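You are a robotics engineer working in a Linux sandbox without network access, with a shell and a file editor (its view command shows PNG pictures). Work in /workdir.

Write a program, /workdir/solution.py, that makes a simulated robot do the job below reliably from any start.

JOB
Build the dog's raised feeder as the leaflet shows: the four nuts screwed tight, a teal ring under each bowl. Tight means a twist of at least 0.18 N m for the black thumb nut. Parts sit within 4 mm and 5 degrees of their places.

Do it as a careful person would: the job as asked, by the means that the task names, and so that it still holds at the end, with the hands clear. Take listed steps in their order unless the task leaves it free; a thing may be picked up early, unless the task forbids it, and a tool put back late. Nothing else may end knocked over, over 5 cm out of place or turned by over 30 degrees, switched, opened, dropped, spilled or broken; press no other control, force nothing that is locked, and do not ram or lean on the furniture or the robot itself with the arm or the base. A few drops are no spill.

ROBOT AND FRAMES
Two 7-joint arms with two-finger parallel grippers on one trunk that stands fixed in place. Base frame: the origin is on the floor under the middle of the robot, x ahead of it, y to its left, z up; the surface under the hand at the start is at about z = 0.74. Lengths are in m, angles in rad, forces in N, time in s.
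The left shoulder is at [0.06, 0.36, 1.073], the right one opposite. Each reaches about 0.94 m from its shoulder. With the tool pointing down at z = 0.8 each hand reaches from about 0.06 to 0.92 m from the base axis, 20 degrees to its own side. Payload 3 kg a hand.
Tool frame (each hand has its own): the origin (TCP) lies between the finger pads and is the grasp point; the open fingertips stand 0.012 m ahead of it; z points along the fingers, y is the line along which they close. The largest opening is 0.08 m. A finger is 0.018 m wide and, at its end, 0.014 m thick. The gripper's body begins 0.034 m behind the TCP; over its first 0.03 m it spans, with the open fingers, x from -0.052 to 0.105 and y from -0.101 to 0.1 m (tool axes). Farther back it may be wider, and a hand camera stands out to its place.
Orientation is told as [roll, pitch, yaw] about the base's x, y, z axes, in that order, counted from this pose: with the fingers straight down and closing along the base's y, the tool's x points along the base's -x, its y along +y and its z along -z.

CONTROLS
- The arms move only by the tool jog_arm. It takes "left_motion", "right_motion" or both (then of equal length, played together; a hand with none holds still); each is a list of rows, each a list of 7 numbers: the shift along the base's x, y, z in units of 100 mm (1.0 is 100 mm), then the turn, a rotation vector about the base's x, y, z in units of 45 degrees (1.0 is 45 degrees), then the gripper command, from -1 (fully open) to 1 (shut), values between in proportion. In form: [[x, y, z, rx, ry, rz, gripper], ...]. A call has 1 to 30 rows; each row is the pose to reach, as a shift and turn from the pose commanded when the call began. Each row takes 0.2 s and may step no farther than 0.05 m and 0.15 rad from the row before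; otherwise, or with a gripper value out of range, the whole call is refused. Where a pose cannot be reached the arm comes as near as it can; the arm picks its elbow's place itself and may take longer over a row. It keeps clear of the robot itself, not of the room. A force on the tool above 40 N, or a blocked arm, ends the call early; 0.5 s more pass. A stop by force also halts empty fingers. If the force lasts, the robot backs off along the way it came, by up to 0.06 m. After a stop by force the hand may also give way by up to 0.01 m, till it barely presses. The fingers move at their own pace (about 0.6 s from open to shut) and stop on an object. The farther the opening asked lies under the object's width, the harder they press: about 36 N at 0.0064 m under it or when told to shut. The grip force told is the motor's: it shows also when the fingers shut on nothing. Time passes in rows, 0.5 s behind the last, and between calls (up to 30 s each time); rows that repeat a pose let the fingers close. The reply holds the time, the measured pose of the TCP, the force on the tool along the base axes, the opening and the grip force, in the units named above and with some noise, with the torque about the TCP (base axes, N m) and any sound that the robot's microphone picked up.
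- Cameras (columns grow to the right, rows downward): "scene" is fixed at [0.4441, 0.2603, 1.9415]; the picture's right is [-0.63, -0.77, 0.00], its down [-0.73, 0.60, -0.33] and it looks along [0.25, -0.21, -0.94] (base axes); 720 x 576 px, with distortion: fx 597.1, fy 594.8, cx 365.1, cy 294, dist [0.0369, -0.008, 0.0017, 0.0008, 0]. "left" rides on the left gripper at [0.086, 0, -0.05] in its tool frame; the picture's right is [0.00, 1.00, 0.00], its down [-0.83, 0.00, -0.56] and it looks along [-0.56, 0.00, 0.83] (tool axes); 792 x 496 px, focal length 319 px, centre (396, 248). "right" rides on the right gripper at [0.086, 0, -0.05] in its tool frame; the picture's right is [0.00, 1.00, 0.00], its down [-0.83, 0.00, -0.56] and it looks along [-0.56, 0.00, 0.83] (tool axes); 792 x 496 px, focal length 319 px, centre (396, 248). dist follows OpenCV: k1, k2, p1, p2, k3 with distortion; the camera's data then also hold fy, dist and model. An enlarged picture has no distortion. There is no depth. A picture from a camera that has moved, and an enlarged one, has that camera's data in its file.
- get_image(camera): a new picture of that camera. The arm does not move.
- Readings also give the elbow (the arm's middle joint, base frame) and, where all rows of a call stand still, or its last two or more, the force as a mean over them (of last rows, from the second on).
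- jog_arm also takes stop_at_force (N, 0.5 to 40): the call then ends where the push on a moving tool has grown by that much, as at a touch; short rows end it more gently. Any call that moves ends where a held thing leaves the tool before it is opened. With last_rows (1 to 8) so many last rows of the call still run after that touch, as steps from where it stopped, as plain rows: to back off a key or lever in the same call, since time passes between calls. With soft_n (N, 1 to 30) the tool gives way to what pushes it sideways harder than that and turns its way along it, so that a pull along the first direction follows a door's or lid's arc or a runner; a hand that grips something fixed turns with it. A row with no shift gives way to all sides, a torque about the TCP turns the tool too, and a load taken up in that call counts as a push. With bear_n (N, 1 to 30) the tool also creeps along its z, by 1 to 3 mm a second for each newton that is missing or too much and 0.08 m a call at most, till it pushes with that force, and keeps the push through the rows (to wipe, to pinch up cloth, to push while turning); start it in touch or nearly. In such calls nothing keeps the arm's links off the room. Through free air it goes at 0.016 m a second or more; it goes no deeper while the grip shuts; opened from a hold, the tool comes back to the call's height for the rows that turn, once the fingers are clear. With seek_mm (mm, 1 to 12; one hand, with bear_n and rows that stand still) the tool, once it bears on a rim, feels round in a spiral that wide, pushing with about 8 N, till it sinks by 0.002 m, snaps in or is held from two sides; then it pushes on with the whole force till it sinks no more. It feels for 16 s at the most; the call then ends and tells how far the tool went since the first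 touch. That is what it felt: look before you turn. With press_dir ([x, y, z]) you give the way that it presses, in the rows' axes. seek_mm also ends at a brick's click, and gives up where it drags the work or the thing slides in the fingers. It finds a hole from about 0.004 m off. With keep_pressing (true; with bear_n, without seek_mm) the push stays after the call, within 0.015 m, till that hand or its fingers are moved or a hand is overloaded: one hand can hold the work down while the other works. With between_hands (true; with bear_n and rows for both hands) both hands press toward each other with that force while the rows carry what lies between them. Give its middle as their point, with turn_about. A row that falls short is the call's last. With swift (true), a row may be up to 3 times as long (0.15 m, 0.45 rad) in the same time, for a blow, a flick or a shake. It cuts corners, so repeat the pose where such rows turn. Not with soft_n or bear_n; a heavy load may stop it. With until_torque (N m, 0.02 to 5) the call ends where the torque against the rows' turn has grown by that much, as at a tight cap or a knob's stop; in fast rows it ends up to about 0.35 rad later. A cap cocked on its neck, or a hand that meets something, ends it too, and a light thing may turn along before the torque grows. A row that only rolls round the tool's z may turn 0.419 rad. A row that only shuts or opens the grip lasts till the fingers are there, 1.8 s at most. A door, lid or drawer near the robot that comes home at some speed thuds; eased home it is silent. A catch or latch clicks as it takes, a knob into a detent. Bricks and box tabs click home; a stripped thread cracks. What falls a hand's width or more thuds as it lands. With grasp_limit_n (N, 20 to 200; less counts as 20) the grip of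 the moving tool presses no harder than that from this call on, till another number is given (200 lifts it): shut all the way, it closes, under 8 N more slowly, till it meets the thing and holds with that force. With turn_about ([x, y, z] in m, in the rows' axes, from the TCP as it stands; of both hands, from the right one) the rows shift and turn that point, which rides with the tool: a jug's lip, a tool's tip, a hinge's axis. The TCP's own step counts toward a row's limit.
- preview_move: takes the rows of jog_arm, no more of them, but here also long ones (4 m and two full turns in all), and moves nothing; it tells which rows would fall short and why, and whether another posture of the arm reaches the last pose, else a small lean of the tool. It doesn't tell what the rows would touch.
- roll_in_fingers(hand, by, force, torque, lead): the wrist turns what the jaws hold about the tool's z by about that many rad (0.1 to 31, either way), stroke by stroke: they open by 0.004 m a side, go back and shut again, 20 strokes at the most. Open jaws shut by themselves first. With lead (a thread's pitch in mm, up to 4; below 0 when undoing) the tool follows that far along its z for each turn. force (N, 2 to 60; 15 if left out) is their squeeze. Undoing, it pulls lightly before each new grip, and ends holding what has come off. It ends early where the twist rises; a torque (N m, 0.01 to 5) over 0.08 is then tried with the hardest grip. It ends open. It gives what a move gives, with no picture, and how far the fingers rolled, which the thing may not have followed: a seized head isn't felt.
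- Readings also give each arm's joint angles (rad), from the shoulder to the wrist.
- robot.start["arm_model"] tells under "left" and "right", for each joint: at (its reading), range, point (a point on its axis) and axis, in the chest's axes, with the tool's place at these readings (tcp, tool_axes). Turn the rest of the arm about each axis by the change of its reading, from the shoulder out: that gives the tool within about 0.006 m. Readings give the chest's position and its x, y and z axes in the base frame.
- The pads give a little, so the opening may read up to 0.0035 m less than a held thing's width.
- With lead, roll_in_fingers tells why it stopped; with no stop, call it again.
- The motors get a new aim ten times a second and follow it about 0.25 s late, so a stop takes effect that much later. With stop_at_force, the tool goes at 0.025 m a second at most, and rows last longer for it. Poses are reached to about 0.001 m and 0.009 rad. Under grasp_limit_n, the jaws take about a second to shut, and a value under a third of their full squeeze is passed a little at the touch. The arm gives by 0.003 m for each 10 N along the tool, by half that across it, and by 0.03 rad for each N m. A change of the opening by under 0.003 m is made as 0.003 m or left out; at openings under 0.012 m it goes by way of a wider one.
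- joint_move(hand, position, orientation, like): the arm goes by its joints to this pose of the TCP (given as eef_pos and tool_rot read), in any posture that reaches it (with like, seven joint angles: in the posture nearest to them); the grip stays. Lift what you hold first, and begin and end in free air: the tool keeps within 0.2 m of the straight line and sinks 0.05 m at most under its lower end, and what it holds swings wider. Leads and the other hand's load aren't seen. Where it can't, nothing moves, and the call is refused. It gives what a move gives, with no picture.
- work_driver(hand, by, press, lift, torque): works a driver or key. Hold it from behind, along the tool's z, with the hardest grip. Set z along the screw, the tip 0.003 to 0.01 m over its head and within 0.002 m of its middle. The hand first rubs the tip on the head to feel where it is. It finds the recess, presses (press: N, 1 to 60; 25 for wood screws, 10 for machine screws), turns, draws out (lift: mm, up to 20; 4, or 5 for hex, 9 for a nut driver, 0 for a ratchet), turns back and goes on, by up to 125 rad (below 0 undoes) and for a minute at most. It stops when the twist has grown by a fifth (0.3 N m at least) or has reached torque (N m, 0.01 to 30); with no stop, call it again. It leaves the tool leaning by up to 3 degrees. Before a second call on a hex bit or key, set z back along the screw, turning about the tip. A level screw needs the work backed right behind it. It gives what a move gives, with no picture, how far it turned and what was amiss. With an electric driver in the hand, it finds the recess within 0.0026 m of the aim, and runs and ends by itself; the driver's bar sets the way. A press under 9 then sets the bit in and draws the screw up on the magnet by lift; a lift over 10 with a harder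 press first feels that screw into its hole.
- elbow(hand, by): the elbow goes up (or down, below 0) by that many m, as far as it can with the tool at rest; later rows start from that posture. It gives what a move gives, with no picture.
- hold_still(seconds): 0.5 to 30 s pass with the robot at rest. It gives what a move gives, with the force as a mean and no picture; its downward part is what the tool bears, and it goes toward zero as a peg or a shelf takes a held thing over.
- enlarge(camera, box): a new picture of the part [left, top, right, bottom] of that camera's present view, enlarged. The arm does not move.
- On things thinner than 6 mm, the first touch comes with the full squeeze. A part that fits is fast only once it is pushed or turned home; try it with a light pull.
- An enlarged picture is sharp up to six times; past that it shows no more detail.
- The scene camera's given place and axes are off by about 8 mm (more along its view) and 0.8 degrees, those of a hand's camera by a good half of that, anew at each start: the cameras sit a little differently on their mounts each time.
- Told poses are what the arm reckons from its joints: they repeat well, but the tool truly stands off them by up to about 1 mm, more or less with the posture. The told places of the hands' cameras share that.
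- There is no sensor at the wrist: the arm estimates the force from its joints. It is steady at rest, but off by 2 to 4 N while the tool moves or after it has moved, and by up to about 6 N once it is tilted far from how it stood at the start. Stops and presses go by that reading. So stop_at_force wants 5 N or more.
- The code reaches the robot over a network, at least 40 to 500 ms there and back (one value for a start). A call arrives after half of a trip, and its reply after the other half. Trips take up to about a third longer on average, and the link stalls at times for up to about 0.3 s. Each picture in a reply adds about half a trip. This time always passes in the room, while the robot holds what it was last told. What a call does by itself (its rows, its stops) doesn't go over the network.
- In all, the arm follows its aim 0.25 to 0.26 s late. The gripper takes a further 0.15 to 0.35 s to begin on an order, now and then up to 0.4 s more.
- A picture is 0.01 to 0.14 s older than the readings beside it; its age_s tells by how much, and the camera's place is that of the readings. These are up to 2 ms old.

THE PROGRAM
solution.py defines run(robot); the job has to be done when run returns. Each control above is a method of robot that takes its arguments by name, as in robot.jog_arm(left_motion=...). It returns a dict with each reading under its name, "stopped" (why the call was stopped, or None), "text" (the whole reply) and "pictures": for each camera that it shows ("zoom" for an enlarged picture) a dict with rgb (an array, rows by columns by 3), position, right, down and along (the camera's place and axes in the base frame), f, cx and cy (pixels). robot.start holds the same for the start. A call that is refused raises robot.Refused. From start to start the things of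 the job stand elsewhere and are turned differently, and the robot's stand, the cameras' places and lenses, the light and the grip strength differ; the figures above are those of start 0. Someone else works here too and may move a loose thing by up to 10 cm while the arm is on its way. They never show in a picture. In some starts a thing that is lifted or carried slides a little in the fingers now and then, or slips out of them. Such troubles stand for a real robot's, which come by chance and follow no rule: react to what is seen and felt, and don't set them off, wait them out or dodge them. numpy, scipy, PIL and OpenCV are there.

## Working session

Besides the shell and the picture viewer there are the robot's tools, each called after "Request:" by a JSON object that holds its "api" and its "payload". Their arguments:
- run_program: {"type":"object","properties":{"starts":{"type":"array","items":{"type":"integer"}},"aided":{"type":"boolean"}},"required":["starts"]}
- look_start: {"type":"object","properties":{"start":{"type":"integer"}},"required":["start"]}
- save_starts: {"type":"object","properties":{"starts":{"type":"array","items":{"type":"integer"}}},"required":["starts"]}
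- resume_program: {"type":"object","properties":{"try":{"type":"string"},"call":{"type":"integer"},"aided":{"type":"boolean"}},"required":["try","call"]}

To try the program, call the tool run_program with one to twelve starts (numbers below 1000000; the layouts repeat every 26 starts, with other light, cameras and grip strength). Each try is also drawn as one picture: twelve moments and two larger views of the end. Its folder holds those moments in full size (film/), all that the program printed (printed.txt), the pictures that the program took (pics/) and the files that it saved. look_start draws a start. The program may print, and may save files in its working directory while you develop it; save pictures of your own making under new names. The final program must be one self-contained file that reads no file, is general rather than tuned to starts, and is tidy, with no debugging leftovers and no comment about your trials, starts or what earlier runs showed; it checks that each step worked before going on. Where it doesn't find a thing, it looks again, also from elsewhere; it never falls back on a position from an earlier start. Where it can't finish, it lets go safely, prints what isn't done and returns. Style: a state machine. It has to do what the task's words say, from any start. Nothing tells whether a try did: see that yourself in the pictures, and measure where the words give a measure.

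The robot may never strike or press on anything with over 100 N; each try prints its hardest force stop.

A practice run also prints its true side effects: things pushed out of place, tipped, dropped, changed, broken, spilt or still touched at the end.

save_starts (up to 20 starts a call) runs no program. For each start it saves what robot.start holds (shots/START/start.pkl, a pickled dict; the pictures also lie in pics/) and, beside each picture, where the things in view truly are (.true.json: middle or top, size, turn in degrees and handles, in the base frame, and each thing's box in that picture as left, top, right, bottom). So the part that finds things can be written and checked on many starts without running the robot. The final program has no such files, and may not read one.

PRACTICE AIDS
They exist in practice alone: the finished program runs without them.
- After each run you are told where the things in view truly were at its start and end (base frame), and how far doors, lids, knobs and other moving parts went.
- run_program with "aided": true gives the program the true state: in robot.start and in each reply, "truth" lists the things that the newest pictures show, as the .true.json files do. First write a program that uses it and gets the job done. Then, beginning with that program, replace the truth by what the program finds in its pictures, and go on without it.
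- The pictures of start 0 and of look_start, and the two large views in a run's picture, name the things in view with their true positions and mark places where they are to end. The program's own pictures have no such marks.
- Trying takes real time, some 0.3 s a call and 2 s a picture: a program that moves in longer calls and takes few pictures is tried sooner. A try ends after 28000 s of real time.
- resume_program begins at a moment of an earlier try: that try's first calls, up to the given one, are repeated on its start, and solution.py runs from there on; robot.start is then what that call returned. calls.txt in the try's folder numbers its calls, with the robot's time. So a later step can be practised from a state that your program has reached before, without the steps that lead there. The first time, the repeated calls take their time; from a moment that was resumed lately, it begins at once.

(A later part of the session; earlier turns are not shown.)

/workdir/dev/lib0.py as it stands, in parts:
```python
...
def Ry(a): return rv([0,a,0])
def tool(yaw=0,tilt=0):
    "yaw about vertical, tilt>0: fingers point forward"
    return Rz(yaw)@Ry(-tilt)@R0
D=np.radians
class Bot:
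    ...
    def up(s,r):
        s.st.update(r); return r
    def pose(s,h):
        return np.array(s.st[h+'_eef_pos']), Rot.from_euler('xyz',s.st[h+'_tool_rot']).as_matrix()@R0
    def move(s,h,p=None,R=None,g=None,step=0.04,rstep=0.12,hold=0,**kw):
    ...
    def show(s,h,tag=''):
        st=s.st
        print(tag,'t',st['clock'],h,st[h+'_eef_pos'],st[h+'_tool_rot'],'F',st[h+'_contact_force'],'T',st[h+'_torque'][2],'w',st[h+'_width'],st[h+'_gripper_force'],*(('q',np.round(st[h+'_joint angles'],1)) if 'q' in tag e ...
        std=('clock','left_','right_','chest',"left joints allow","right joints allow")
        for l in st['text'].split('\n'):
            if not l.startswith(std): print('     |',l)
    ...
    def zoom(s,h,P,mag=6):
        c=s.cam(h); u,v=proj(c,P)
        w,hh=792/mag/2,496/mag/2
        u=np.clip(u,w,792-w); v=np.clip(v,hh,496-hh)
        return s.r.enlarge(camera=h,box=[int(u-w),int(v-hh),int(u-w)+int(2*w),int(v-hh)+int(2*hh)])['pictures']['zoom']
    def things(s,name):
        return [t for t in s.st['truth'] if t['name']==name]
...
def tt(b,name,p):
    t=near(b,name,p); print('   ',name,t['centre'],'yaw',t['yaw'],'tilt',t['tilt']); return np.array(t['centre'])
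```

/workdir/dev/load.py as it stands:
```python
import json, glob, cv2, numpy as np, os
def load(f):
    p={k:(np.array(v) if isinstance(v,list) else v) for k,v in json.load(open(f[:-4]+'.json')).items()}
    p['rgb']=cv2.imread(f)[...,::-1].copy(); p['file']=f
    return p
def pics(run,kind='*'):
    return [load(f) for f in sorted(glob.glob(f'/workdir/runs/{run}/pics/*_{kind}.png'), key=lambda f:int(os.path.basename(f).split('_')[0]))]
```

View /workdir/dev/s1.png

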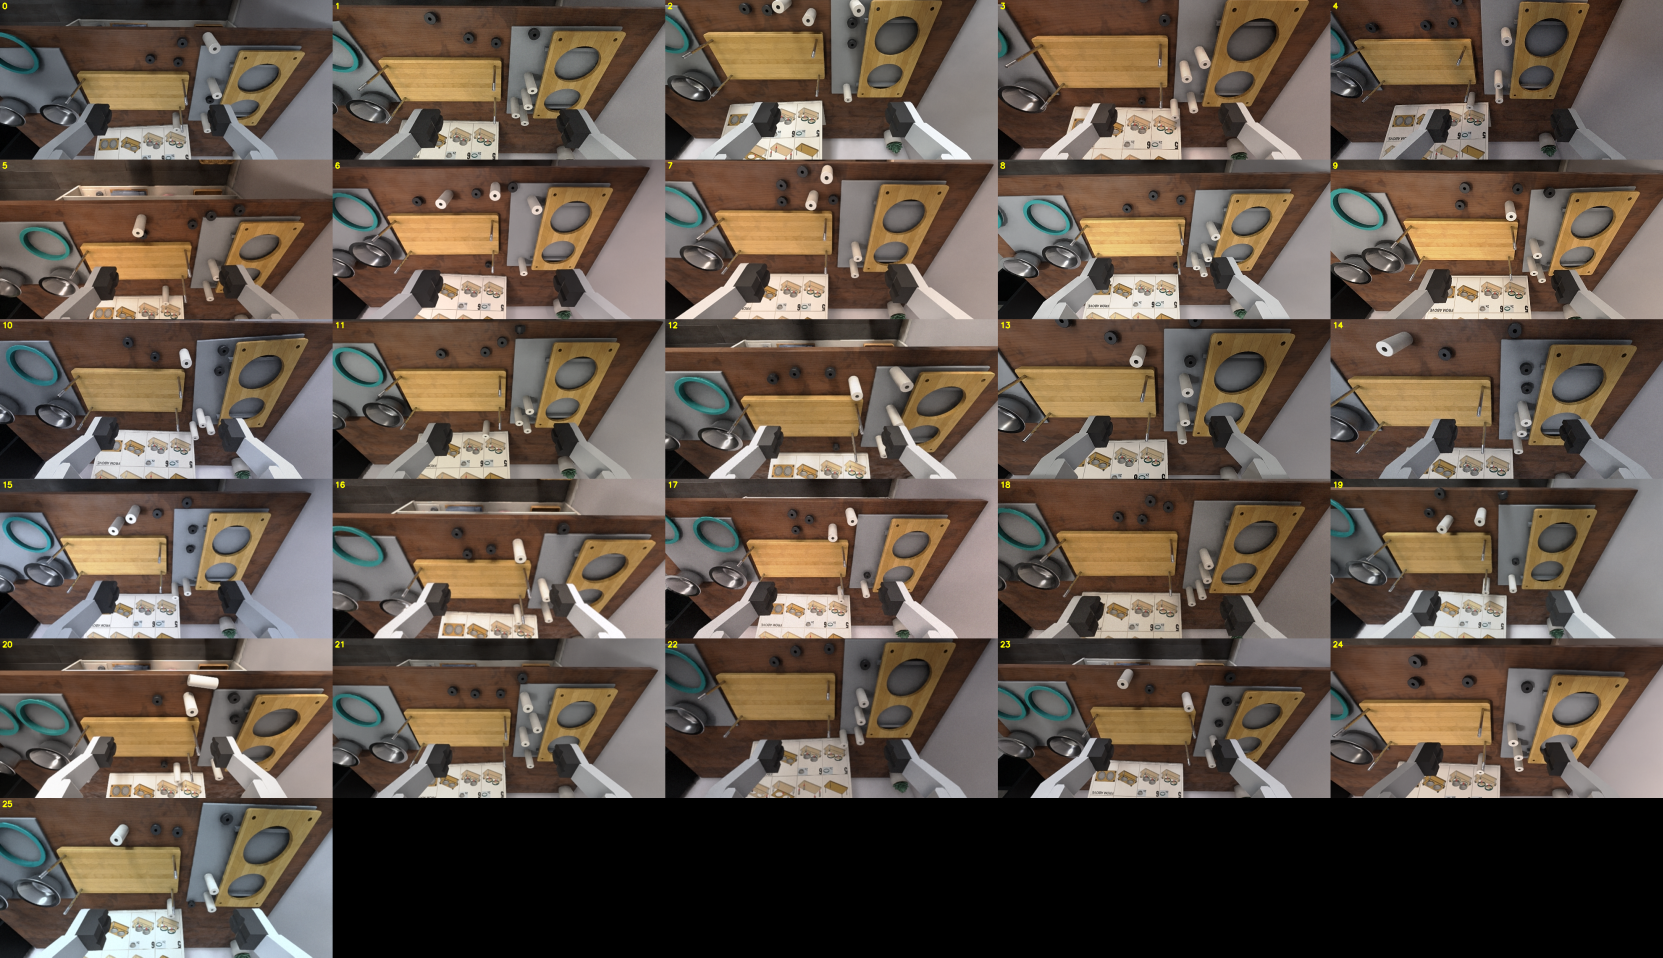

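```bash
cd /workdir; head -30 dev/e3.py; python3 -c "
import pickle,numpy as np
s=pickle.load(open('shots/0/start.pkl','rb'))
for j in s['arm_model']['left']['joints'] if 'joints' in s['arm_model']['left'] else [s['arm_model']['left']]: print(j)
print({k:v for k,v in s['arm_model']['left'].items() if k!='joints'})
print([j['range'] for j in s['arm_model']['right']['joints']])
for i in range(26):
    s=pickle.load(open(f'shots/{i}/start.pkl','rb')); print(i,s['left_eef_pos'],s['left_tool_rot'],s['right_eef_pos'],s['right_tool_rot'],s['chest position'])
"
```

```text
def near(b,name,p):
    return min(b.things(name),key=lambda t:np.linalg.norm(np.array(t['centre'])-p))
def tt(b,name,p):
    b.up({'truth':b.r.get_image(camera='left')['truth']})
    t=near(b,name,p); print('   ',name,t['centre'],'yaw',t['yaw'],'tilt',t['tilt']); return np.array(t['centre'])
def fingers(b,h):
    for w in (0.08,0.05,0.02):
        if w<0.08: b.move(h,g=1-w/0.04,hold=5)
        b.show(h,'fing')
        for s in (-1,1):
            p,R=b.pose(h); b.zoom(h,p+R@[0.004,s*(w/2+0.012),-0.008],4)
    b.move(h,g=-1,hold=4)
def run(robot):
    b=Bot(robot)
    B=np.array(b.things('feeder base')[0]['centre'])
    b.move('left',(0.62,B[1]+0.05,1.0),tool()); fingers(b,'left')
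    b.move('right',(0.62,-0.3,1.0),tool()); fingers(b,'right')
    b.move('right',(0.45,-0.4,1.05),tool())
    if len([t for t in b.things('white leg') if t['centre'][0]>0.94]): return
    h='left'
    rods=[B*[1,1,0]+[sx*0.07,sy*0.16,0] for sx,sy in((-1,1),(1,1),(-1,-1),(1,-1))]
    def grab(L,R,off=0):
        G=L+[off,0,0.02]
        b.move(h,G*[1,1,0]+[0,0,0.97],R); b.move(h,G+[0,0,0.05],R); b.move(h,G,R,step=0.015); b.show(h,'at')
        b.move(h,g=1,hold=4); b.show(h,'grip'); tt(b,'white leg',L)
        b.move(h,G*[1,1,0]+[0,0,0.94],R); b.show(h,'up'); P=tt(b,'white leg',b.pose(h)[0]-[0,0,0.02]); b.zoom(h,P+[0,0,0.005],2)
        return P-b.pose(h)[0]
    def put(rod,R,rel,off):
        T=rod+[0,0,0.859+0.035+0.01]-rel+[off,0,0]
        b.move(h,T+[0,0,0.02],R); b.move(h,T,R); b.move(h,T,R); b.show(h,'over'); b.pic(h); b.zoom(h,rod+[0,0,0.865],4)
{'at': [0.27646, -0.19094, 0.10577, 2.3904, 0.0281, 0.94003, 0.36914], 'range': [[-2.86234, 2.86234], [-1.72788, 1.72788], [-2.86234, 2.86234], [0.10472, 3.03687], [-2.86234, 2.86234], [-0.57596, 3.12414], [-3.64774, 2.07694]], 'point': [[0.06, 0.36, 0.0], [0.06, 0.36, 0.0], [0.0023, 0.3764, 0.3103], [0.0774, 0.346, 0.3258], [0.4119, 0.2158, 0.1664], [0.4119, 0.2158, 0.1664], [0.4942, 0.1842, 0.0595]], 'axis': [[0.0, 0.0, -1.0], [0.2729, 0.962, 0.0], [0.1826, -0.0518, -0.9818], [0.371, 0.9284, 0.02], [-0.7549, 0.289, 0.5887], [0.3557, 0.9346, -0.0027], [-0.0002, 0.003, 1.0]], 'slides': [False, False, False, False, False, False, False], 'tcp': [0.4942, 0.1839, -0.0405], 'tool_axes': [[-1.0, -0.0055, -0.0002], [-0.0055, 1.0, -0.003], [0.0002, -0.003, -1.0]]}
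{'at': [0.27646, -0.19094, 0.10577, 2.3904, 0.0281, 0.94003, 0.36914], 'range': [[-2.86234, 2.86234], [-1.72788, 1.72788], [-2.86234, 2.86234], [0.10472, 3.03687], [-2.86234, 2.86234], [-0.57596, 3.12414], [-3.64774, 2.07694]], 'point': [[0.06, 0.36, 0.0], [0.06, 0.36, 0.0], [0.0023, 0.3764, 0.3103], [0.0774, 0.346, 0.3258], [0.4119, 0.2158, 0.1664], [0.4119, 0.2158, 0.1664], [0.4942, 0.1842, 0.0595]], 'axis': [[0.0, 0.0, -1.0], [0.2729, 0.962, 0.0], [0.1826, -0.0518, -0.9818], [0.371, 0.9284, 0.02], [-0.7549, 0.289, 0.5887], [0.3557, 0.9346, -0.0027], [-0.0002, 0.003, 1.0]], 'slides': [False, False, False, False, False, False, False], 'tcp': [0.4942, 0.1839, -0.0405], 'tool_axes': [[-1.0, -0.0055, -0.0002], [-0.0055, 1.0, -0.003], [0.0002, -0.003, -1.0]]}Traceback (most recent call last):
  File "<string>", line 6, in <module>
    print([j['range'] for j in s['arm_model']['right']['joints']])
                               ~~~~~~~~~~~~~~~~~~~~~~~^^^^^^^^^^
KeyError: 'joints'
```

```bash
cd /workdir; python3 -c "
import pickle,numpy as np
s=pickle.load(open('shots/0/start.pkl','rb'))
print(s['arm_model']['right']['range'])
for i in range(0,26,2):
    s=pickle.load(open(f'shots/{i}/start.pkl','rb')); print(i,s['left_eef_pos'],s['left_tool_rot'],s['right_eef_pos'],s['right_tool_rot'],s['chest position'])
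"
cat > dev/e7.py <<'E'
def both(b,T,g=None):
    rows={}; n=1; dw={}
    for h,(p,R) in T.items():
        p0,Ra=b.pose(h); d=np.array(p)-p0; w=Rot.from_matrix(R@Ra.T).as_rotvec(); dw[h]=d,w
        n=max(n,int(np.ceil(max(np.linalg.norm(d)/0.048,np.linalg.norm(w)/0.14))))
    for h,(d,w) in dw.items(): rows[h+'_motion']=[[*map(float,d*k/n*10),*map(float,w*k/n/(np.pi/4)),b.g[h]] for k in range(1,n+1)]
    b.up(b.r.jog_arm(**rows))
def err(b,h,p,R,tag):
    q,Q=b.pose(h); print(tag,b.st['clock'],np.round((q-p)*1e3,1),np.round(Rot.from_matrix(Q@R.T).as_rotvec()*1e3,0))
def run(robot):
    b=Bot(robot); T={}
    def note(r):
        for t in r['truth']: T[t['name'],tuple(t['centre'])]=t
    note(robot.start)
    def pic(h):
        r=robot.get_image(camera=h); note(r)
    both(b,{'left':((0.68,0.45,1.06),tool(0,-D(10))),'right':((0.68,-0.12,1.06),tool(0,-D(10)))})
    for h in('left','right'):
        pic(h)
        for s in(-1,1):
            p,R=b.pose(h); b.zoom(h,p+R@[0.004,s*(0.04+0.012),-0.008],4)
    b.show('left','q'); b.show('right','q')
    both(b,{'left':((0.68,0.15,1.06),tool(0,-D(10))),'right':((0.68,-0.42,1.06),tool(0,-D(10)))})
    for h in('left','right'): pic(h)
    b.show('left','q'); b.show('right','q')
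    pickle.dump(T,open('truth.pkl','wb'))
    get=lambda n:sorted([np.array(t['centre']) for t in T.values() if t['name']==n],key=lambda c:c[0])
    h='left'
    def at(h,p,R,g=None,fix=False):
        p=np.array(p); b.move(h,p,R,g=g,step=0.048,rstep=0.14); err(b,h,p,R,'move')
        if fix:
            b.move(h,p,R); err(b,h,p,R,'  fix')
        pic(h)
    N=get('black thumb nut'); L=get('white leg'); B=get('feeder base')[0]; P=get('feeder top')[0]
    for c in N[:2]+L[:1]:
        if c[0]<0.82: at(h,[c[0],c[1],0.90],tool(),fix=True)
    at(h,[B[0]-0.07,B[1]+0.16,0.93],tool(),fix=True)
    at(h,[P[0],P[1],0.92],tool(-D(90)))
    c=L[-1]; at(h,[c[0]-0.03,c[1],0.92],tool(-D(178),-D(40)))
    b.show('left','q')
    h='right'
    c=get('teal ring')[0]; at(h,[c[0]-0.06,c[1],0.90],tool(D(90)))
    c=get('small steel bowl')[0]; at(h,[c[0]-0.08,c[1],0.92],tool(D(90)))
    b.show('right','q')
E
cat dev/lib0.py dev/e7.py > solution.py
```

```text
[[-2.86234, 2.86234], [-1.72788, 1.72788], [-2.86234, 2.86234], [0.10472, 3.03687], [-2.86234, 2.86234], [-0.57596, 3.12414], [-3.64774, 2.07694]]
0 [0.4942, 0.1839, 1.0326] [-0.003, 0.0, 0.005] [0.6527, -0.2194, 1.054] [0.0, 0.0, 0.0] [0.0001, 0.0, 1.073]
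2 [0.604, 0.2425, 1.0856] [0.0, 0.0, 0.0] [0.5136, -0.2088, 1.0703] [0.0, -0.002, -0.002] [0.0001, -0.0001, 1.0729]
4 [0.5938, 0.3462, 1.0839] [0.0, 0.0, -0.002] [0.5821, -0.1769, 1.0077] [0.0, 0.0, -0.002] [0.0002, -0.0, 1.073]
6 [0.5358, 0.2643, 1.0846] [0.003, 0.002, -0.007] [0.5561, -0.2743, 1.0662] [0.0, 0.0, -0.002] [-0.0001, 0.0, 1.073]
8 [0.5134, 0.1924, 1.0771] [0.0, -0.002, -0.002] [0.4802, -0.2265, 1.0919] [-0.002, 0.002, 0.001] [-0.0, 0.0, 1.073]
10 [0.5501, 0.2106, 1.0653] [0.0, 0.002, 0.002] [0.5212, -0.1746, 0.9849] [-0.002, 0.0, 0.0] [-0.0, -0.0001, 1.0731]
12 [0.506, 0.2747, 0.9979] [0.0, 0.0, -0.002] [0.6223, -0.2263, 0.9967] [0.0, 0.0, 0.0] [0.0, -0.0, 1.073]
14 [0.6254, 0.2888, 0.9859] [0.0, 0.0, 0.0] [0.537, -0.2518, 1.011] [0.0, 0.0, 0.0] [0.0001, 0.0001, 1.0731]
16 [0.4796, 0.2167, 1.0008] [0.0, 0.0, -0.002] [0.5289, -0.1652, 1.0087] [0.0, 0.0, 0.0] [0.0001, 0.0001, 1.073]
18 [0.5544, 0.1704, 1.0618] [0.0, -0.002, 0.002] [0.5345, -0.304, 1.0779] [0.0, 0.002, 0.0] [0.0, 0.0, 1.0729]
20 [0.4887, 0.2625, 0.9949] [0.0, 0.0, 0.0] [0.5981, -0.2013, 1.0295] [0.0, 0.0, 0.0] [-0.0001, 0.0001, 1.0731]
22 [0.5983, 0.2557, 1.0793] [0.0, 0.0, 0.0] [0.6324, -0.2427, 1.0732] [0.0, 0.0, 0.0] [-0.0002, -0.0, 1.073]
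24 [0.5517, 0.2806, 1.0041] [0.0, 0.0, -0.002] [0.6264, -0.2465, 0.9962] [0.0, 0.0, 0.0] [0.0, 0.0, 1.073]
```

Request:
{"api": "run_program", "payload": {"starts": [31,37,40,46], "aided": true}}

```text
start 31: the program ran to its end; ended at 29 s after 30 calls; force stops 0; side effects: none; picture: runs/011_start31/film.png
truly, at the start (base frame, m): feeder base middle [0.765, 0.135, 0.8], turned -90.0 degrees; feeder top middle [0.763, 0.533, 0.767], turned 0.0 degrees; white leg middle [0.903, 0.4, 0.783], turned 180.0 degrees; white leg middle [0.768, 0.399, 0.783], turned 119.0 degrees; white leg middle [0.951, 0.229, 0.775], turned -3.0 degrees; white leg middle [0.583, 0.16, 0.775], turned 99.0 degrees; teal ring middle [0.667, -0.147, 0.755], turned 90.0 degrees; small steel bowl middle [0.845, -0.161, 0.772], turned 61.0 degrees; teal ring middle [0.613, -0.376, 0.753], turned 152.0 degrees; small steel bowl middle [0.84, -0.376, 0.772], turned 109.0 degrees; black thumb nut middle [0.55, 0.434, 0.75], turned -22.0 degrees; black thumb nut middle [0.598, 0.31, 0.75], turned -56.0 degrees; black thumb nut middle [0.634, 0.16, 0.75], turned -170.0 degrees; black thumb nut middle [0.568, 0.358, 0.751], turned -174.0 degrees; grey bowl board middle [0.745, -0.225, 0.744], turned -90.0 degrees; grey parts board middle [0.763, 0.485, 0.751], turned 0.0 degrees
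truly, at the end (base frame, m): feeder base middle [0.765, 0.135, 0.8], turned -90.0 degrees; feeder top middle [0.763, 0.533, 0.767], turned 0.0 degrees; white leg middle [0.903, 0.4, 0.783], turned 180.0 degrees; white leg middle [0.951, 0.229, 0.775], turned -3.0 degrees; white leg middle [0.583, 0.16, 0.775], turned 99.0 degrees; teal ring middle [0.667, -0.147, 0.755], turned 90.0 degrees; small steel bowl middle [0.845, -0.161, 0.772], turned 61.0 degrees; teal ring middle [0.613, -0.376, 0.753], turned 152.0 degrees; small steel bowl middle [0.84, -0.376, 0.772], turned 109.0 degrees; black thumb nut middle [0.634, 0.16, 0.75], turned -170.0 degrees; grey bowl board middle [0.745, -0.225, 0.744], turned -90.0 degrees; raised feeder leaflet middle [1.113, 0.099, 0.873], turned -90.0 degrees; grey parts board middle [0.763, 0.485, 0.751], turned 0.0 degrees
q t 1.9 left [0.6798, 0.4509, 1.0601] [0.0, 0.178, 0.0] F [-0.5, 0.8, -0.5] T 0.07 w 0.0801 0.0 q [-0.   0.4 -0.1  1.6  0.   1.4 -0.2]
q t 1.9 right [0.6802, -0.1199, 1.0594] [-0.003, 0.176, -0.002] F [3.3, -0.5, -0.4] T -0.01 w 0.0801 0.0 q [0.3 0.5 0.1 1.4 0.  1.4 0.4]
q t 4.8 left [0.6799, 0.149, 1.06] [0.002, 0.169, 0.003] F [-0.8, -0.1, -0.2] T -0.02 w 0.0801 0.1 q [0.3 0.4 0.1 1.4 0.  1.4 0.3]
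q t 4.8 right [0.6794, -0.4196, 1.0613] [0.005, 0.175, 0.005] F [3.4, 0.4, 2.0] T 0.03 w 0.0801 0.0 q [-0.   0.3 -0.1  1.6  0.   1.4 -0.1]
move 8.1 [ 1.1 -0.1  0.1] [-3.  7. -7.]
  fix 9.6 [-0.8  0.7  0. ] [ 0. -6.  2.]
move 10.8 [ 0.1 -0.6 -0.9] [5. 2. 5.]
  fix 11.6 [-0.7  0.3  0.5] [-2. -7. -5.]
move 13.3 [ 0.4  0.  -0.3] [2. 7. 1.]
  fix 14.1 [0.1 0.4 0.9] [-5. -2. -0.]
move 15.7 [ 0.4 -0.5 -0.5] [-2.  0. -3.]
  fix 16.5 [-0.4  0.6 -0.5] [5. 2. 6.]
move 19.7 [ 0.5 -0.7  0.9] [-5.  0. -5.]
move 23.7 [-0.2  1.5 -0.7] [-1. -7.  4.]
q t 23.7 left [0.9208, 0.2305, 0.9193] [0.002, 0.705, -3.101] F [-1.0, 0.1, 0.8] T -0.07 w 0.0801 0.1 q [-0.   1.   0.2  1.1 -0.8  0.4 -2.4]
move 26.9 [-0.1  0.1  0.5] [-2. -2. -2.]
move 28.6 [ 0.5  0.4 -0.3] [-2.  5. -3.]
q t 28.6 right [0.7605, -0.3756, 0.9197] [0.005, 0.002, 1.568] F [2.5, 0.1, 0.6] T 0.21 w 0.0801 0.1 q [-0.1  0.6  0.1  1.6 -0.1  1.  -1.6]

start 37: the program ran to its end; ended at 45 s after 30 calls; force stops 0; side effects: none; picture: runs/011_start37/film.png
truly, at the start (base frame, m): feeder base middle [0.765, 0.085, 0.8], turned -90.0 degrees; feeder top middle [0.763, 0.483, 0.767], turned 0.0 degrees; white leg middle [0.903, 0.35, 0.783], turned 180.0 degrees; white leg middle [0.858, 0.315, 0.783], turned 180.0 degrees; white leg middle [0.948, 0.188, 0.775], turned -61.0 degrees; white leg middle [0.799, 0.345, 0.783], turned 173.0 degrees; teal ring middle [0.667, -0.197, 0.755], turned 90.0 degrees; small steel bowl middle [0.843, -0.18, 0.772], turned 88.0 degrees; teal ring middle [0.634, -0.414, 0.754], turned -64.0 degrees; small steel bowl middle [0.857, -0.408, 0.772], turned 154.0 degrees; black thumb nut middle [0.552, 0.3, 0.753], turned 93.0 degrees; black thumb nut middle [0.615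, 0.202, 0.75], turned -92.0 degrees; black thumb nut middle [0.586, 0.251, 0.75], turned -91.0 degrees; black thumb nut middle [0.62, 0.071, 0.75], turned -5.0 degrees; grey bowl board middle [0.745, -0.275, 0.744], turned -90.0 degrees
truly, at the end (base frame, m): feeder base middle [0.765, 0.085, 0.8], turned -90.0 degrees; feeder top middle [0.763, 0.483, 0.767], turned 0.0 degrees; white leg middle [0.903, 0.35, 0.783], turned 180.0 degrees; white leg middle [0.858, 0.315, 0.783], turned 180.0 degrees; white leg middle [0.948, 0.188, 0.775], turned -61.0 degrees; white leg middle [0.799, 0.345, 0.783], turned 173.0 degrees; teal ring middle [0.667, -0.197, 0.755], turned 90.0 degrees; small steel bowl middle [0.843, -0.18, 0.772], turned 88.0 degrees; teal ring middle [0.634, -0.414, 0.754], turned -64.0 degrees; small steel bowl middle [0.857, -0.408, 0.772], turned 154.0 degrees; black thumb nut middle [0.552, 0.3, 0.753], turned 93.0 degrees; black thumb nut middle [0.615, 0.202, 0.75], turned -92.0 degrees; black thumb nut middle [0.586, 0.251, 0.75], turned -91.0 degrees; black thumb nut middle [0.62, 0.071, 0.75], turned -5.0 degrees; grey bowl board middle [0.745, -0.275, 0.744], turned -90.0 degrees; raised feeder leaflet middle [1.112, 0.077, 0.873], turned -88.0 degrees
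q t 2.8 left [0.68, 0.4487, 1.061] [0.003, 0.175, 0.005] F [0.2, 0.1, -0.8] T -0.05 w 0.08 0.0 q [-0.1  0.4 -0.1  1.6 -0.   1.4 -0.1]
q t 2.8 right [0.68, -0.1198, 1.0602] [0.0, 0.171, 0.002] F [-0.6, 0.9, 0.9] T -0.04 w 0.08 0.0 q [ 0.2  0.5  0.2  1.4 -0.   1.4  0.4]
q t 10.7 left [0.6796, 0.1498, 1.0603] [-0.005, 0.175, -0.001] F [3.1, 0.1, -1.1] T -0.12 w 0.08 0.1 q [0.2 0.4 0.1 1.4 0.  1.4 0.3]
q t 10.7 right [0.6808, -0.419, 1.0602] [-0.002, 0.178, 0.002] F [-0.5, 0.8, 1.7] T -0.18 w 0.08 0.1 q [-0.1  0.3 -0.   1.6 -0.   1.4 -0.1]
move 15.2 [ 0.6  1.5 -1.5] [ 0.  3. -5.]
  fix 16.4 [-0.2  0.3 -0.3] [ 7. -2.  3.]
move 18.6 [-0.1  0.1  0.3] [-3.  0. -3.]
  fix 19.9 [-0.2 -0.2  0.1] [-5. -2. -3.]
move 22.6 [0.3 0.6 0.4] [2. 3. 3.]
  fix 23.8 [-0.2 -0.9 -0.5] [ 4. -2.  4.]
move 26.4 [ 0.3  1.4 -0.1] [-2. -3. -1.]
  fix 27.7 [-0.2 -1.  -0.2] [-3.  0. -3.]
move 31.8 [-0.3 -1.   0.8] [ 3. -5. -1.]
move 36.0 [-0.2  0.8  0. ] [4. 0. 5.]
q t 36.0 left [0.9178, 0.1888, 0.92] [-0.005, 0.698, -3.105] F [-1.4, -1.1, 0.0] T 0.15 w 0.08 0.0 q [ 0.   1.   0.3  1.1 -0.8  0.4 -2.4]
move 41.1 [ 0.5 -0.5 -1.2] [-2.  7. -2.]
move 44.3 [-1.  -0.5  0.5] [-4.  0. -2.]
q t 44.3 right [0.762, -0.1805, 0.9205] [0.0, 0.004, 1.569] F [-1.4, 0.6, -0.6] T -0.06 w 0.08 0.0 q [ 0.1  0.7  0.2  1.4 -0.2  1.  -1.2]

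start 40: the program ran to its end; ended at 38 s after 30 calls; force stops 0; side effects: none; picture: runs/011_start40/film.png
truly, at the start (base frame, m): feeder base middle [0.815, 0.085, 0.8], turned -90.0 degrees; feeder top middle [0.813, 0.483, 0.767], turned 0.0 degrees; white leg middle [0.953, 0.35, 0.783], turned -180.0 degrees; white leg middle [0.818, 0.356, 0.783], turned -173.0 degrees; white leg middle [0.863, 0.35, 0.783], turned 180.0 degrees; white leg middle [0.628, 0.079, 0.775], turned -28.0 degrees; teal ring middle [0.669, -0.21, 0.755], turned 29.0 degrees; small steel bowl middle [0.873, -0.197, 0.772], turned 90.0 degrees; teal ring middle [0.698, -0.415, 0.755], turned -174.0 degrees; small steel bowl middle [0.896, -0.442, 0.771], turned 10.0 degrees; black thumb nut middle [0.751, 0.359, 0.758], turned -143.0 degrees; black thumb nut middle [0.607, 0.317, 0.75], turned 76.0 degrees; black thumb nut middle [0.693, 0.35, 0.758], turned 180.0 degrees; black thumb nut middle [0.659, 0.164, 0.75], turned -41.0 degrees; grey bowl board middle [0.795, -0.275, 0.744], turned -90.0 degrees
truly, at the end (base frame, m): feeder base middle [0.815, 0.085, 0.8], turned -90.0 degrees; feeder top middle [0.813, 0.483, 0.767], turned 0.0 degrees; white leg middle [0.953, 0.35, 0.783], turned -180.0 degrees; white leg middle [0.818, 0.356, 0.783], turned -173.0 degrees; white leg middle [0.863, 0.35, 0.783], turned 180.0 degrees; white leg middle [0.628, 0.079, 0.775], turned -28.0 degrees; teal ring middle [0.669, -0.21, 0.755], turned 29.0 degrees; small steel bowl middle [0.873, -0.197, 0.772], turned 90.0 degrees; teal ring middle [0.698, -0.415, 0.755], turned -174.0 degrees; black thumb nut middle [0.751, 0.359, 0.758], turned -143.0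 degrees; black thumb nut middle [0.607, 0.317, 0.75], turned 76.0 degrees; black thumb nut middle [0.693, 0.35, 0.758], turned 180.0 degrees; black thumb nut middle [0.659, 0.164, 0.75], turned -41.0 degrees; grey bowl board middle [0.795, -0.275, 0.744], turned -90.0 degrees; grey parts board middle [0.813, 0.435, 0.751], turned 0.0 degrees; raised feeder leaflet middle [1.157, 0.133, 0.873], turned -91.0 degrees
q t 2.7 left [0.6796, 0.4495, 1.0607] [0.0, 0.174, -0.002] F [0.7, 0.6, -0.2] T -0.01 w 0.08 0.0 q [-0.1  0.4 -0.1  1.6 -0.   1.4 -0.1]
q t 2.7 right [0.6794, -0.1203, 1.0599] [0.0, 0.171, 0.0] F [0.9, -0.5, 0.7] T -0.01 w 0.08 0.1 q [0.3 0.5 0.1 1.4 0.  1.4 0.4]
q t 8.9 left [0.6801, 0.1499, 1.0593] [0.0, 0.174, -0.002] F [0.3, 1.5, 0.4] T 0.0 w 0.08 0.1 q [0.2 0.4 0.1 1.4 0.  1.4 0.3]
q t 8.9 right [0.6805, -0.4198, 1.0599] [-0.002, 0.178, 0.0] F [1.2, -0.7, 0.3] T -0.1 w 0.08 0.0 q [-0.   0.3 -0.1  1.6  0.   1.4 -0.1]
move 12.2 [0.4 0.9 0.1] [-2.  2.  2.]
  fix 13.2 [-0.6 -0.3  0. ] [-0.  2.  2.]
move 15.4 [ 1.5  0.  -0.2] [2. 4. 4.]
  fix 16.5 [-1.3 -0.3  0.3] [ -0. -10.  -7.]
move 19.0 [0.6 0.7 0.3] [-2.  4. -2.]
  fix 20.7 [-0.4  0.   0.1] [-2.  2. -2.]
move 23.0 [-0.2 -0.1 -0.4] [ 3. -1.  5.]
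  fix 24.0 [ 0.1 -0.7  0.2] [ 0.  0. -2.]
move 27.8 [-0.7  0.7 -0.9] [-9.  2. -2.]
move 31.7 [ 0.9 -0.3  1. ] [-4. -2.  3.]
q t 31.7 left [0.9239, 0.3497, 0.921] [0.005, 0.7, -3.1] F [-0.9, 1.6, -0.6] T -0.16 w 0.08 0.0 q [-0.3  1.   0.4  1.2 -0.7  0.3 -2.6]
move 35.5 [ 0.3 -0.4 -0.2] [1. 2. 2.]
move 37.7 [-0.2  0.5 -1.2] [ 2.  5. -2.]
q t 37.7 right [0.7928, -0.1965, 0.9188] [0.005, -0.002, 1.569] F [2.8, 0.1, -0.4] T 0.02 w 0.08 0.0 q [ 0.1  0.8  0.2  1.2 -0.2  1.1 -1.3]

start 46: the program ran to its end; ended at 38 s after 30 calls; force stops 0; side effects: none; picture: runs/011_start46/film.png
truly, at the start (base frame, m): feeder base middle [0.765, 0.185, 0.8], turned -90.0 degrees; feeder top middle [0.76, 0.587, 0.767], turned 0.0 degrees; white leg middle [0.901, 0.455, 0.783], turned -180.0 degrees; white leg middle [0.944, 0.308, 0.775], turned 164.0 degrees; white leg middle [0.549, 0.355, 0.753], turned 171.0 degrees; white leg middle [0.6, 0.326, 0.775], turned -28.0 degrees; teal ring middle [0.667, -0.097, 0.755], turned 90.0 degrees; small steel bowl middle [0.823, -0.136, 0.772], turned 86.0 degrees; teal ring middle [0.667, -0.253, 0.755], turned 90.0 degrees; small steel bowl middle [0.858, -0.341, 0.771], turned -66.0 degrees; black thumb nut middle [0.926, 0.256, 0.75], turned 85.0 degrees; black thumb nut middle [0.669, 0.468, 0.758], turned -3.0 degrees; black thumb nut middle [0.605, 0.24, 0.75], turned 86.0 degrees; black thumb nut middle [0.593, 0.443, 0.758], turned 12.0 degrees; grey bowl board middle [0.745, -0.175, 0.744], turned -90.0 degrees; grey parts board middle [0.76, 0.539, 0.751], turned 0.0 degrees
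truly, at the end (base frame, m): feeder base middle [0.765, 0.185, 0.8], turned -90.0 degrees; feeder top middle [0.76, 0.587, 0.767], turned 0.0 degrees; white leg middle [0.901, 0.455, 0.783], turned -180.0 degrees; white leg middle [0.944, 0.308, 0.775], turned 164.0 degrees; white leg middle [0.549, 0.355, 0.753], turned 171.0 degrees; white leg middle [0.6, 0.326, 0.775], turned -28.0 degrees; teal ring middle [0.667, -0.097, 0.755], turned 90.0 degrees; small steel bowl middle [0.823, -0.136, 0.772], turned 86.0 degrees; teal ring middle [0.667, -0.253, 0.755], turned 90.0 degrees; small steel bowl middle [0.858, -0.341, 0.771], turned -66.0 degrees; black thumb nut middle [0.926, 0.256, 0.75], turned 85.0 degrees; black thumb nut middle [0.669, 0.468, 0.758], turned -3.0 degrees; black thumb nut middle [0.605, 0.24, 0.75], turned 86.0 degrees; black thumb nut middle [0.593, 0.443, 0.758], turned 12.0 degrees; grey bowl board middle [0.745, -0.175, 0.744], turned -90.0 degrees; raised feeder leaflet middle [1.107, 0.22, 0.873], turned -89.0 degrees
q t 2.4 left [0.6795, 0.4496, 1.0605] [0.002, 0.176, 0.0] F [-1.4, -2.1, 0.9] T -0.06 w 0.08 0.0 q [-0.1  0.4 -0.1  1.6 -0.   1.4 -0.1]
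q t 2.4 right [0.6798, -0.1203, 1.0598] [-0.002, 0.171, 0.0] F [0.0, 3.2, 0.9] T 0.09 w 0.08 0.1 q [0.3 0.5 0.1 1.4 0.  1.4 0.4]
q t 7.9 left [0.6802, 0.1513, 1.0604] [0.002, 0.175, 0.0] F [-1.2, -0.1, 1.0] T -0.13 w 0.08 0.1 q [0.2 0.4 0.1 1.4 0.  1.4 0.3]
q t 7.9 right [0.6805, -0.4185, 1.0603] [0.003, 0.18, 0.002] F [0.5, 0.7, -0.1] T 0.08 w 0.08 0.0 q [-0.   0.4 -0.1  1.6  0.   1.4 -0.1]
move 11.8 [ 0.9 -0.7 -0.3] [-4. -5. -0.]
  fix 13.5 [-1.   0.6 -0.4] [0. 3. 0.]
move 15.6 [ 0.9 -0.9 -0.7] [ 4.  3. -0.]
  fix 16.6 [-0.5  0.   1. ] [-4. -5. -0.]
move 18.3 [-0.2  1.4 -0.6] [-2.  0. -2.]
  fix 19.2 [ 0.5 -0.4  0.6] [ 2.  2. -2.]
move 22.0 [-0.5 -0.2 -0.7] [ 2.  2. -2.]
  fix 23.6 [ 0.1 -0.4  0.8] [2. 2. 7.]
move 27.2 [-0.4  0.4 -0.5] [-3.  4. -7.]
move 30.7 [-0.3  0.2 -0.5] [-7.  2.  5.]
q t 30.7 left [0.9137, 0.3082, 0.9195] [0.009, 0.696, -3.096] F [-1.2, -1.9, 2.3] T -0.09 w 0.08 0.1 q [-0.2  1.   0.3  1.3 -0.7  0.3 -2.5]
move 35.0 [ 0.2 -1.1  0.1] [0. 0. 0.]
move 37.5 [-0.4  0.3 -0.3] [0. 0. 0.]
q t 37.5 right [0.7426, -0.1357, 0.9197] [0.0, 0.0, 1.571] F [-0.3, 0.3, 0.6] T 0.0 w 0.08 0.1 q [ 0.1  0.7  0.2  1.5 -0.2  1.  -1.2]
```

```bash
cd /workdir; ls -la --time-style=full-iso runs | tail -5; ls runs/*start31 runs/*start31/pics
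```

```text
drwxr-xr-x  3 agent agent 4096 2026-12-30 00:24:33.325537972 +0000 010_start1
drwxr-xr-x  4 agent agent 4096 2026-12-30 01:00:17.037628390 +0000 011_start31
drwxr-xr-x  4 agent agent 4096 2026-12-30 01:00:31.681629008 +0000 011_start37
drwxr-xr-x  4 agent agent 4096 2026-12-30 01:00:24.797628717 +0000 011_start40
drwxr-xr-x  4 agent agent 4096 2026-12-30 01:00:23.925628681 +0000 011_start46
runs/011_start31:
calls.txt
film
film.png
pics
printed.txt
solution.py
truth.pkl

runs/011_start31/pics:
000_left.json
000_left.png
000_right.json
000_right.png
000_scene.json
000_scene.png
002_left.json
002_left.png
003_zoom.json
003_zoom.png
004_zoom.json
004_zoom.png
005_right.json
005_right.png
006_zoom.json
006_zoom.png
007_zoom.json
007_zoom.png
009_left.json
009_left.png
010_right.json
010_right.png
014_left.json
014_left.png
018_left.json
018_left.png
021_left.json
021_left.png
025_left.json
025_left.png
027_left.json
027_left.png
030_left.json
030_left.png
032_right.json
032_right.png
034_right.json
034_right.png
```

```bash
cd /workdir/dev; python3 -c "
from load import *
import pickle
from scipy.spatial.transform import Rotation as Rot
S,C=0.5632,0.8263
NOM=np.array([[0,1,0],[-C,0,-S],[-S,0,C]],float).T
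for s in (31,37):
  for p in pics(f'011_start{s}')[3:]:
    A=np.c_[p['right'],p['down'],p['along']]; R=A@NOM.T
    t=p['position']-R@[0.086,0,-0.05]
    print(p['file'][-13:],np.round(t*1e3,1),np.round(Rot.from_matrix(R@np.diag([-1,1,-1])).as_euler('xyz'),4),p.get('age_s'))
"; head -20 ../runs/011_start31/calls.txt | cut -c1-200; cat ../runs/011_start31/pics/002_left.json
```

```text
/002_left.png [ 679.6  451.  1060.5] [1.600e-03 1.783e-01 1.000e-04] 0.112
/003_zoom.png [ 679.8  451.3 1059.9] [1.600e-03 1.791e-01 1.000e-04] 0.13
/004_zoom.png [ 679.6  451.2 1060. ] [1.700e-03 1.789e-01 1.000e-04] 0.114
005_right.png [ 680.9 -119.6 1059.8] [-0.0023  0.1775 -0.0016] 0.12
/006_zoom.png [ 680.9 -119.6 1059.9] [-0.0023  0.1773 -0.0017] 0.104
/007_zoom.png [ 680.9 -119.6 1059.9] [-0.0023  0.1773 -0.0016] 0.099
/009_left.png [ 679.9  148.6 1059.9] [0.0014 0.1719 0.0005] 0.123
010_right.png [ 681.2 -419.2 1060.7] [0.0036 0.1776 0.003 ] 0.106
/014_left.png [549.2 435.4 900.2] [ 0.0001 -0.0035  0.0019] 0.113
/018_left.png [567.4 358.8 900.4] [-0.0019 -0.0039 -0.0046] 0.116
/021_left.png [583.  161.1 901.1] [-0.0049  0.0003  0.0009] 0.111
/025_left.png [694.5 296.4 930.5] [0.0044 0.0032 0.0054] 0.133
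/027_left.png [763.1 533.5 920.5] [-1.0000e-03 -3.2000e-03 -1.5719e+00] 0.105
/030_left.png [921.1 231.4 919.7] [ 1.5000e-03  7.0490e-01 -3.1011e+00] 0.124
032_right.png [ 554.1 -375.5  899.9] [8.0000e-04 1.8000e-03 1.5701e+00] 0.112
034_right.png [ 761.7 -374.9  919.6] [0.005  0.0018 1.5684] 0.114
/002_left.png [ 680.   448.7 1061.4] [0.0017 0.1767 0.0067] 0.038
/003_zoom.png [ 680.   448.7 1061.4] [0.0017 0.1767 0.0068] 0.046
/004_zoom.png [ 680.   448.7 1061.4] [0.0016 0.1767 0.0067] 0.031
005_right.png [ 679.6 -121.2 1060.5] [-0.0021  0.1732  0.002 ] 0.032
/007_zoom.png [ 679.6 -121.2 1060.5] [-0.0021  0.1732  0.002 ] 0.034
/008_zoom.png [ 679.6 -121.2 1060.5] [-0.0022  0.1732  0.0019] 0.046
/011_left.png [ 679.5  149.7 1060.6] [-0.0065  0.1755 -0.0012] 0.043
012_right.png [ 680.5 -420.2 1060.7] [-0.0035  0.1792  0.0027] 0.048
/016_left.png [551.7 299.8 900.1] [0.0052 0.0005 0.0049] 0.038
/019_left.png [585.6 250.  900.3] [-0.0066 -0.0003 -0.0017] 0.025
/023_left.png [798.8 343.8 899.8] [0.001  0.0001 0.0052] 0.025
/027_left.png [694.6 243.7 930.3] [-0.0061  0.0004 -0.0022] 0.023
/029_left.png [762.9 482.6 921. ] [ 0.0047  0.0034 -1.5678] 0.038
/032_left.png [917.9 188.4 919.8] [ 8.0000e-04  6.9950e-01 -3.0994e+00] 0.052
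035_right.png [ 574.2 -416.1  898.8] [0.0071 0.0043 1.5701] 0.019
037_right.png [ 762.7 -182.4  920.2] [-0.0029  0.0025  1.5696] 0.021
1 1.9 s jog_arm
2 2.0 s get_image
3 2.1 s enlarge
4 2.3 s enlarge
5 2.4 s get_image
6 2.6 s enlarge
7 2.7 s enlarge
8 4.8 s jog_arm
9 4.9 s get_image
10 5.1 s get_image
11 8.1 s jog_arm
12 9.6 s jog_arm
13 9.7 s get_image
14 10.8 s jog_arm
15 11.6 s jog_arm
16 11.7 s get_image
17 13.3 s jog_arm
18 14.1 s jog_arm
19 14.2 s get_image
20 15.7 s jog_arm
{"position": [0.6038, 0.4509, 1.125], "right": [0.0002, 1.0, 0.0016], "down": [0.9131, -0.0008, 0.4077], "along": [0.4077, 0.0013, -0.9131], "f": 318.7, "cx": 396.0, "cy": 248.0, "age_s": 0.112}
```

```bash
cd /workdir; cat > dev/e8.py <<'E'
def run(robot):
    b=Bot(robot)
    legs=b.things('white leg')
    if any(abs(t['centre'][0]-0.554)<0.003 for t in legs):
        b.move('left',(0.55,0.12,0.98),tool())
        b.move('right',(0.55,-0.2,1.05),tool(D(90),D(50))); b.show('right','q')
        for R in (tool(),tool(-D(90)),tool(-D(180)),tool(-D(90),D(50))):
            b.move('left',(0.55,0.12,0.98),R); b.show('left','q')
            b.pic('left'); b.zoom('right',b.pose('left')[0]-0.11*R[:,2],1.6)
        return
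    h='right'
    b.move(h,(0.68,-0.3,1.0),tool(D(90)))
    def bowl(c):
        b.up({'truth':robot.get_image(camera='scene')['truth']}); return tt(b,'small steel bowl',c)
    k=int(round(robot.start['left_eef_pos'][0]*1e4))%2
    c=bowl(np.array([0.85,-0.2,0.77]))
    for tilt,depth in (((12.6,16),(20,14),(25,10)),((12.6,20),(16,17),(30,6)))[k]:
        print('== tilt',tilt,'depth',depth)
        R=Ry(-D(tilt))@tool(D(90))
        G=c+[-0.057+0.2235*depth/1e3,0,0.025-depth/1e3]
        b.move(h,G-R[:,2]*0.07,R,g=-0.1); b.move(h,G,R,step=0.02); b.show(h,'at')
        b.move(h,g=1,hold=4); b.show(h,'grip'); bowl(c)
        b.move(h,G+[0,0,0.06],R,step=0.02); b.show(h,'up'); bowl(c)
        b.move(h,G+[-0.05,0.1,0.1],R); b.move(h,G+[0,0,0.06],R); b.show(h,'back'); bowl(c); b.pic(h)
        b.move(h,G+[0,0,0.002],R,step=0.02); b.move(h,g=-0.1,hold=3); b.move(h,G-R[:,2]*0.07,R,step=0.02); c=bowl(c)
E
cat dev/lib0.py dev/e8.py > solution.py; python3 -c "
import pickle
for i in (1,2,3,4,6,7,8): print(i,int(round(pickle.load(open(f'shots/{i}/start.pkl','rb'))['left_eef_pos'][0]*1e4))%2)"
```

```text
1 0
2 0
3 1
4 0
6 0
7 1
8 0
```

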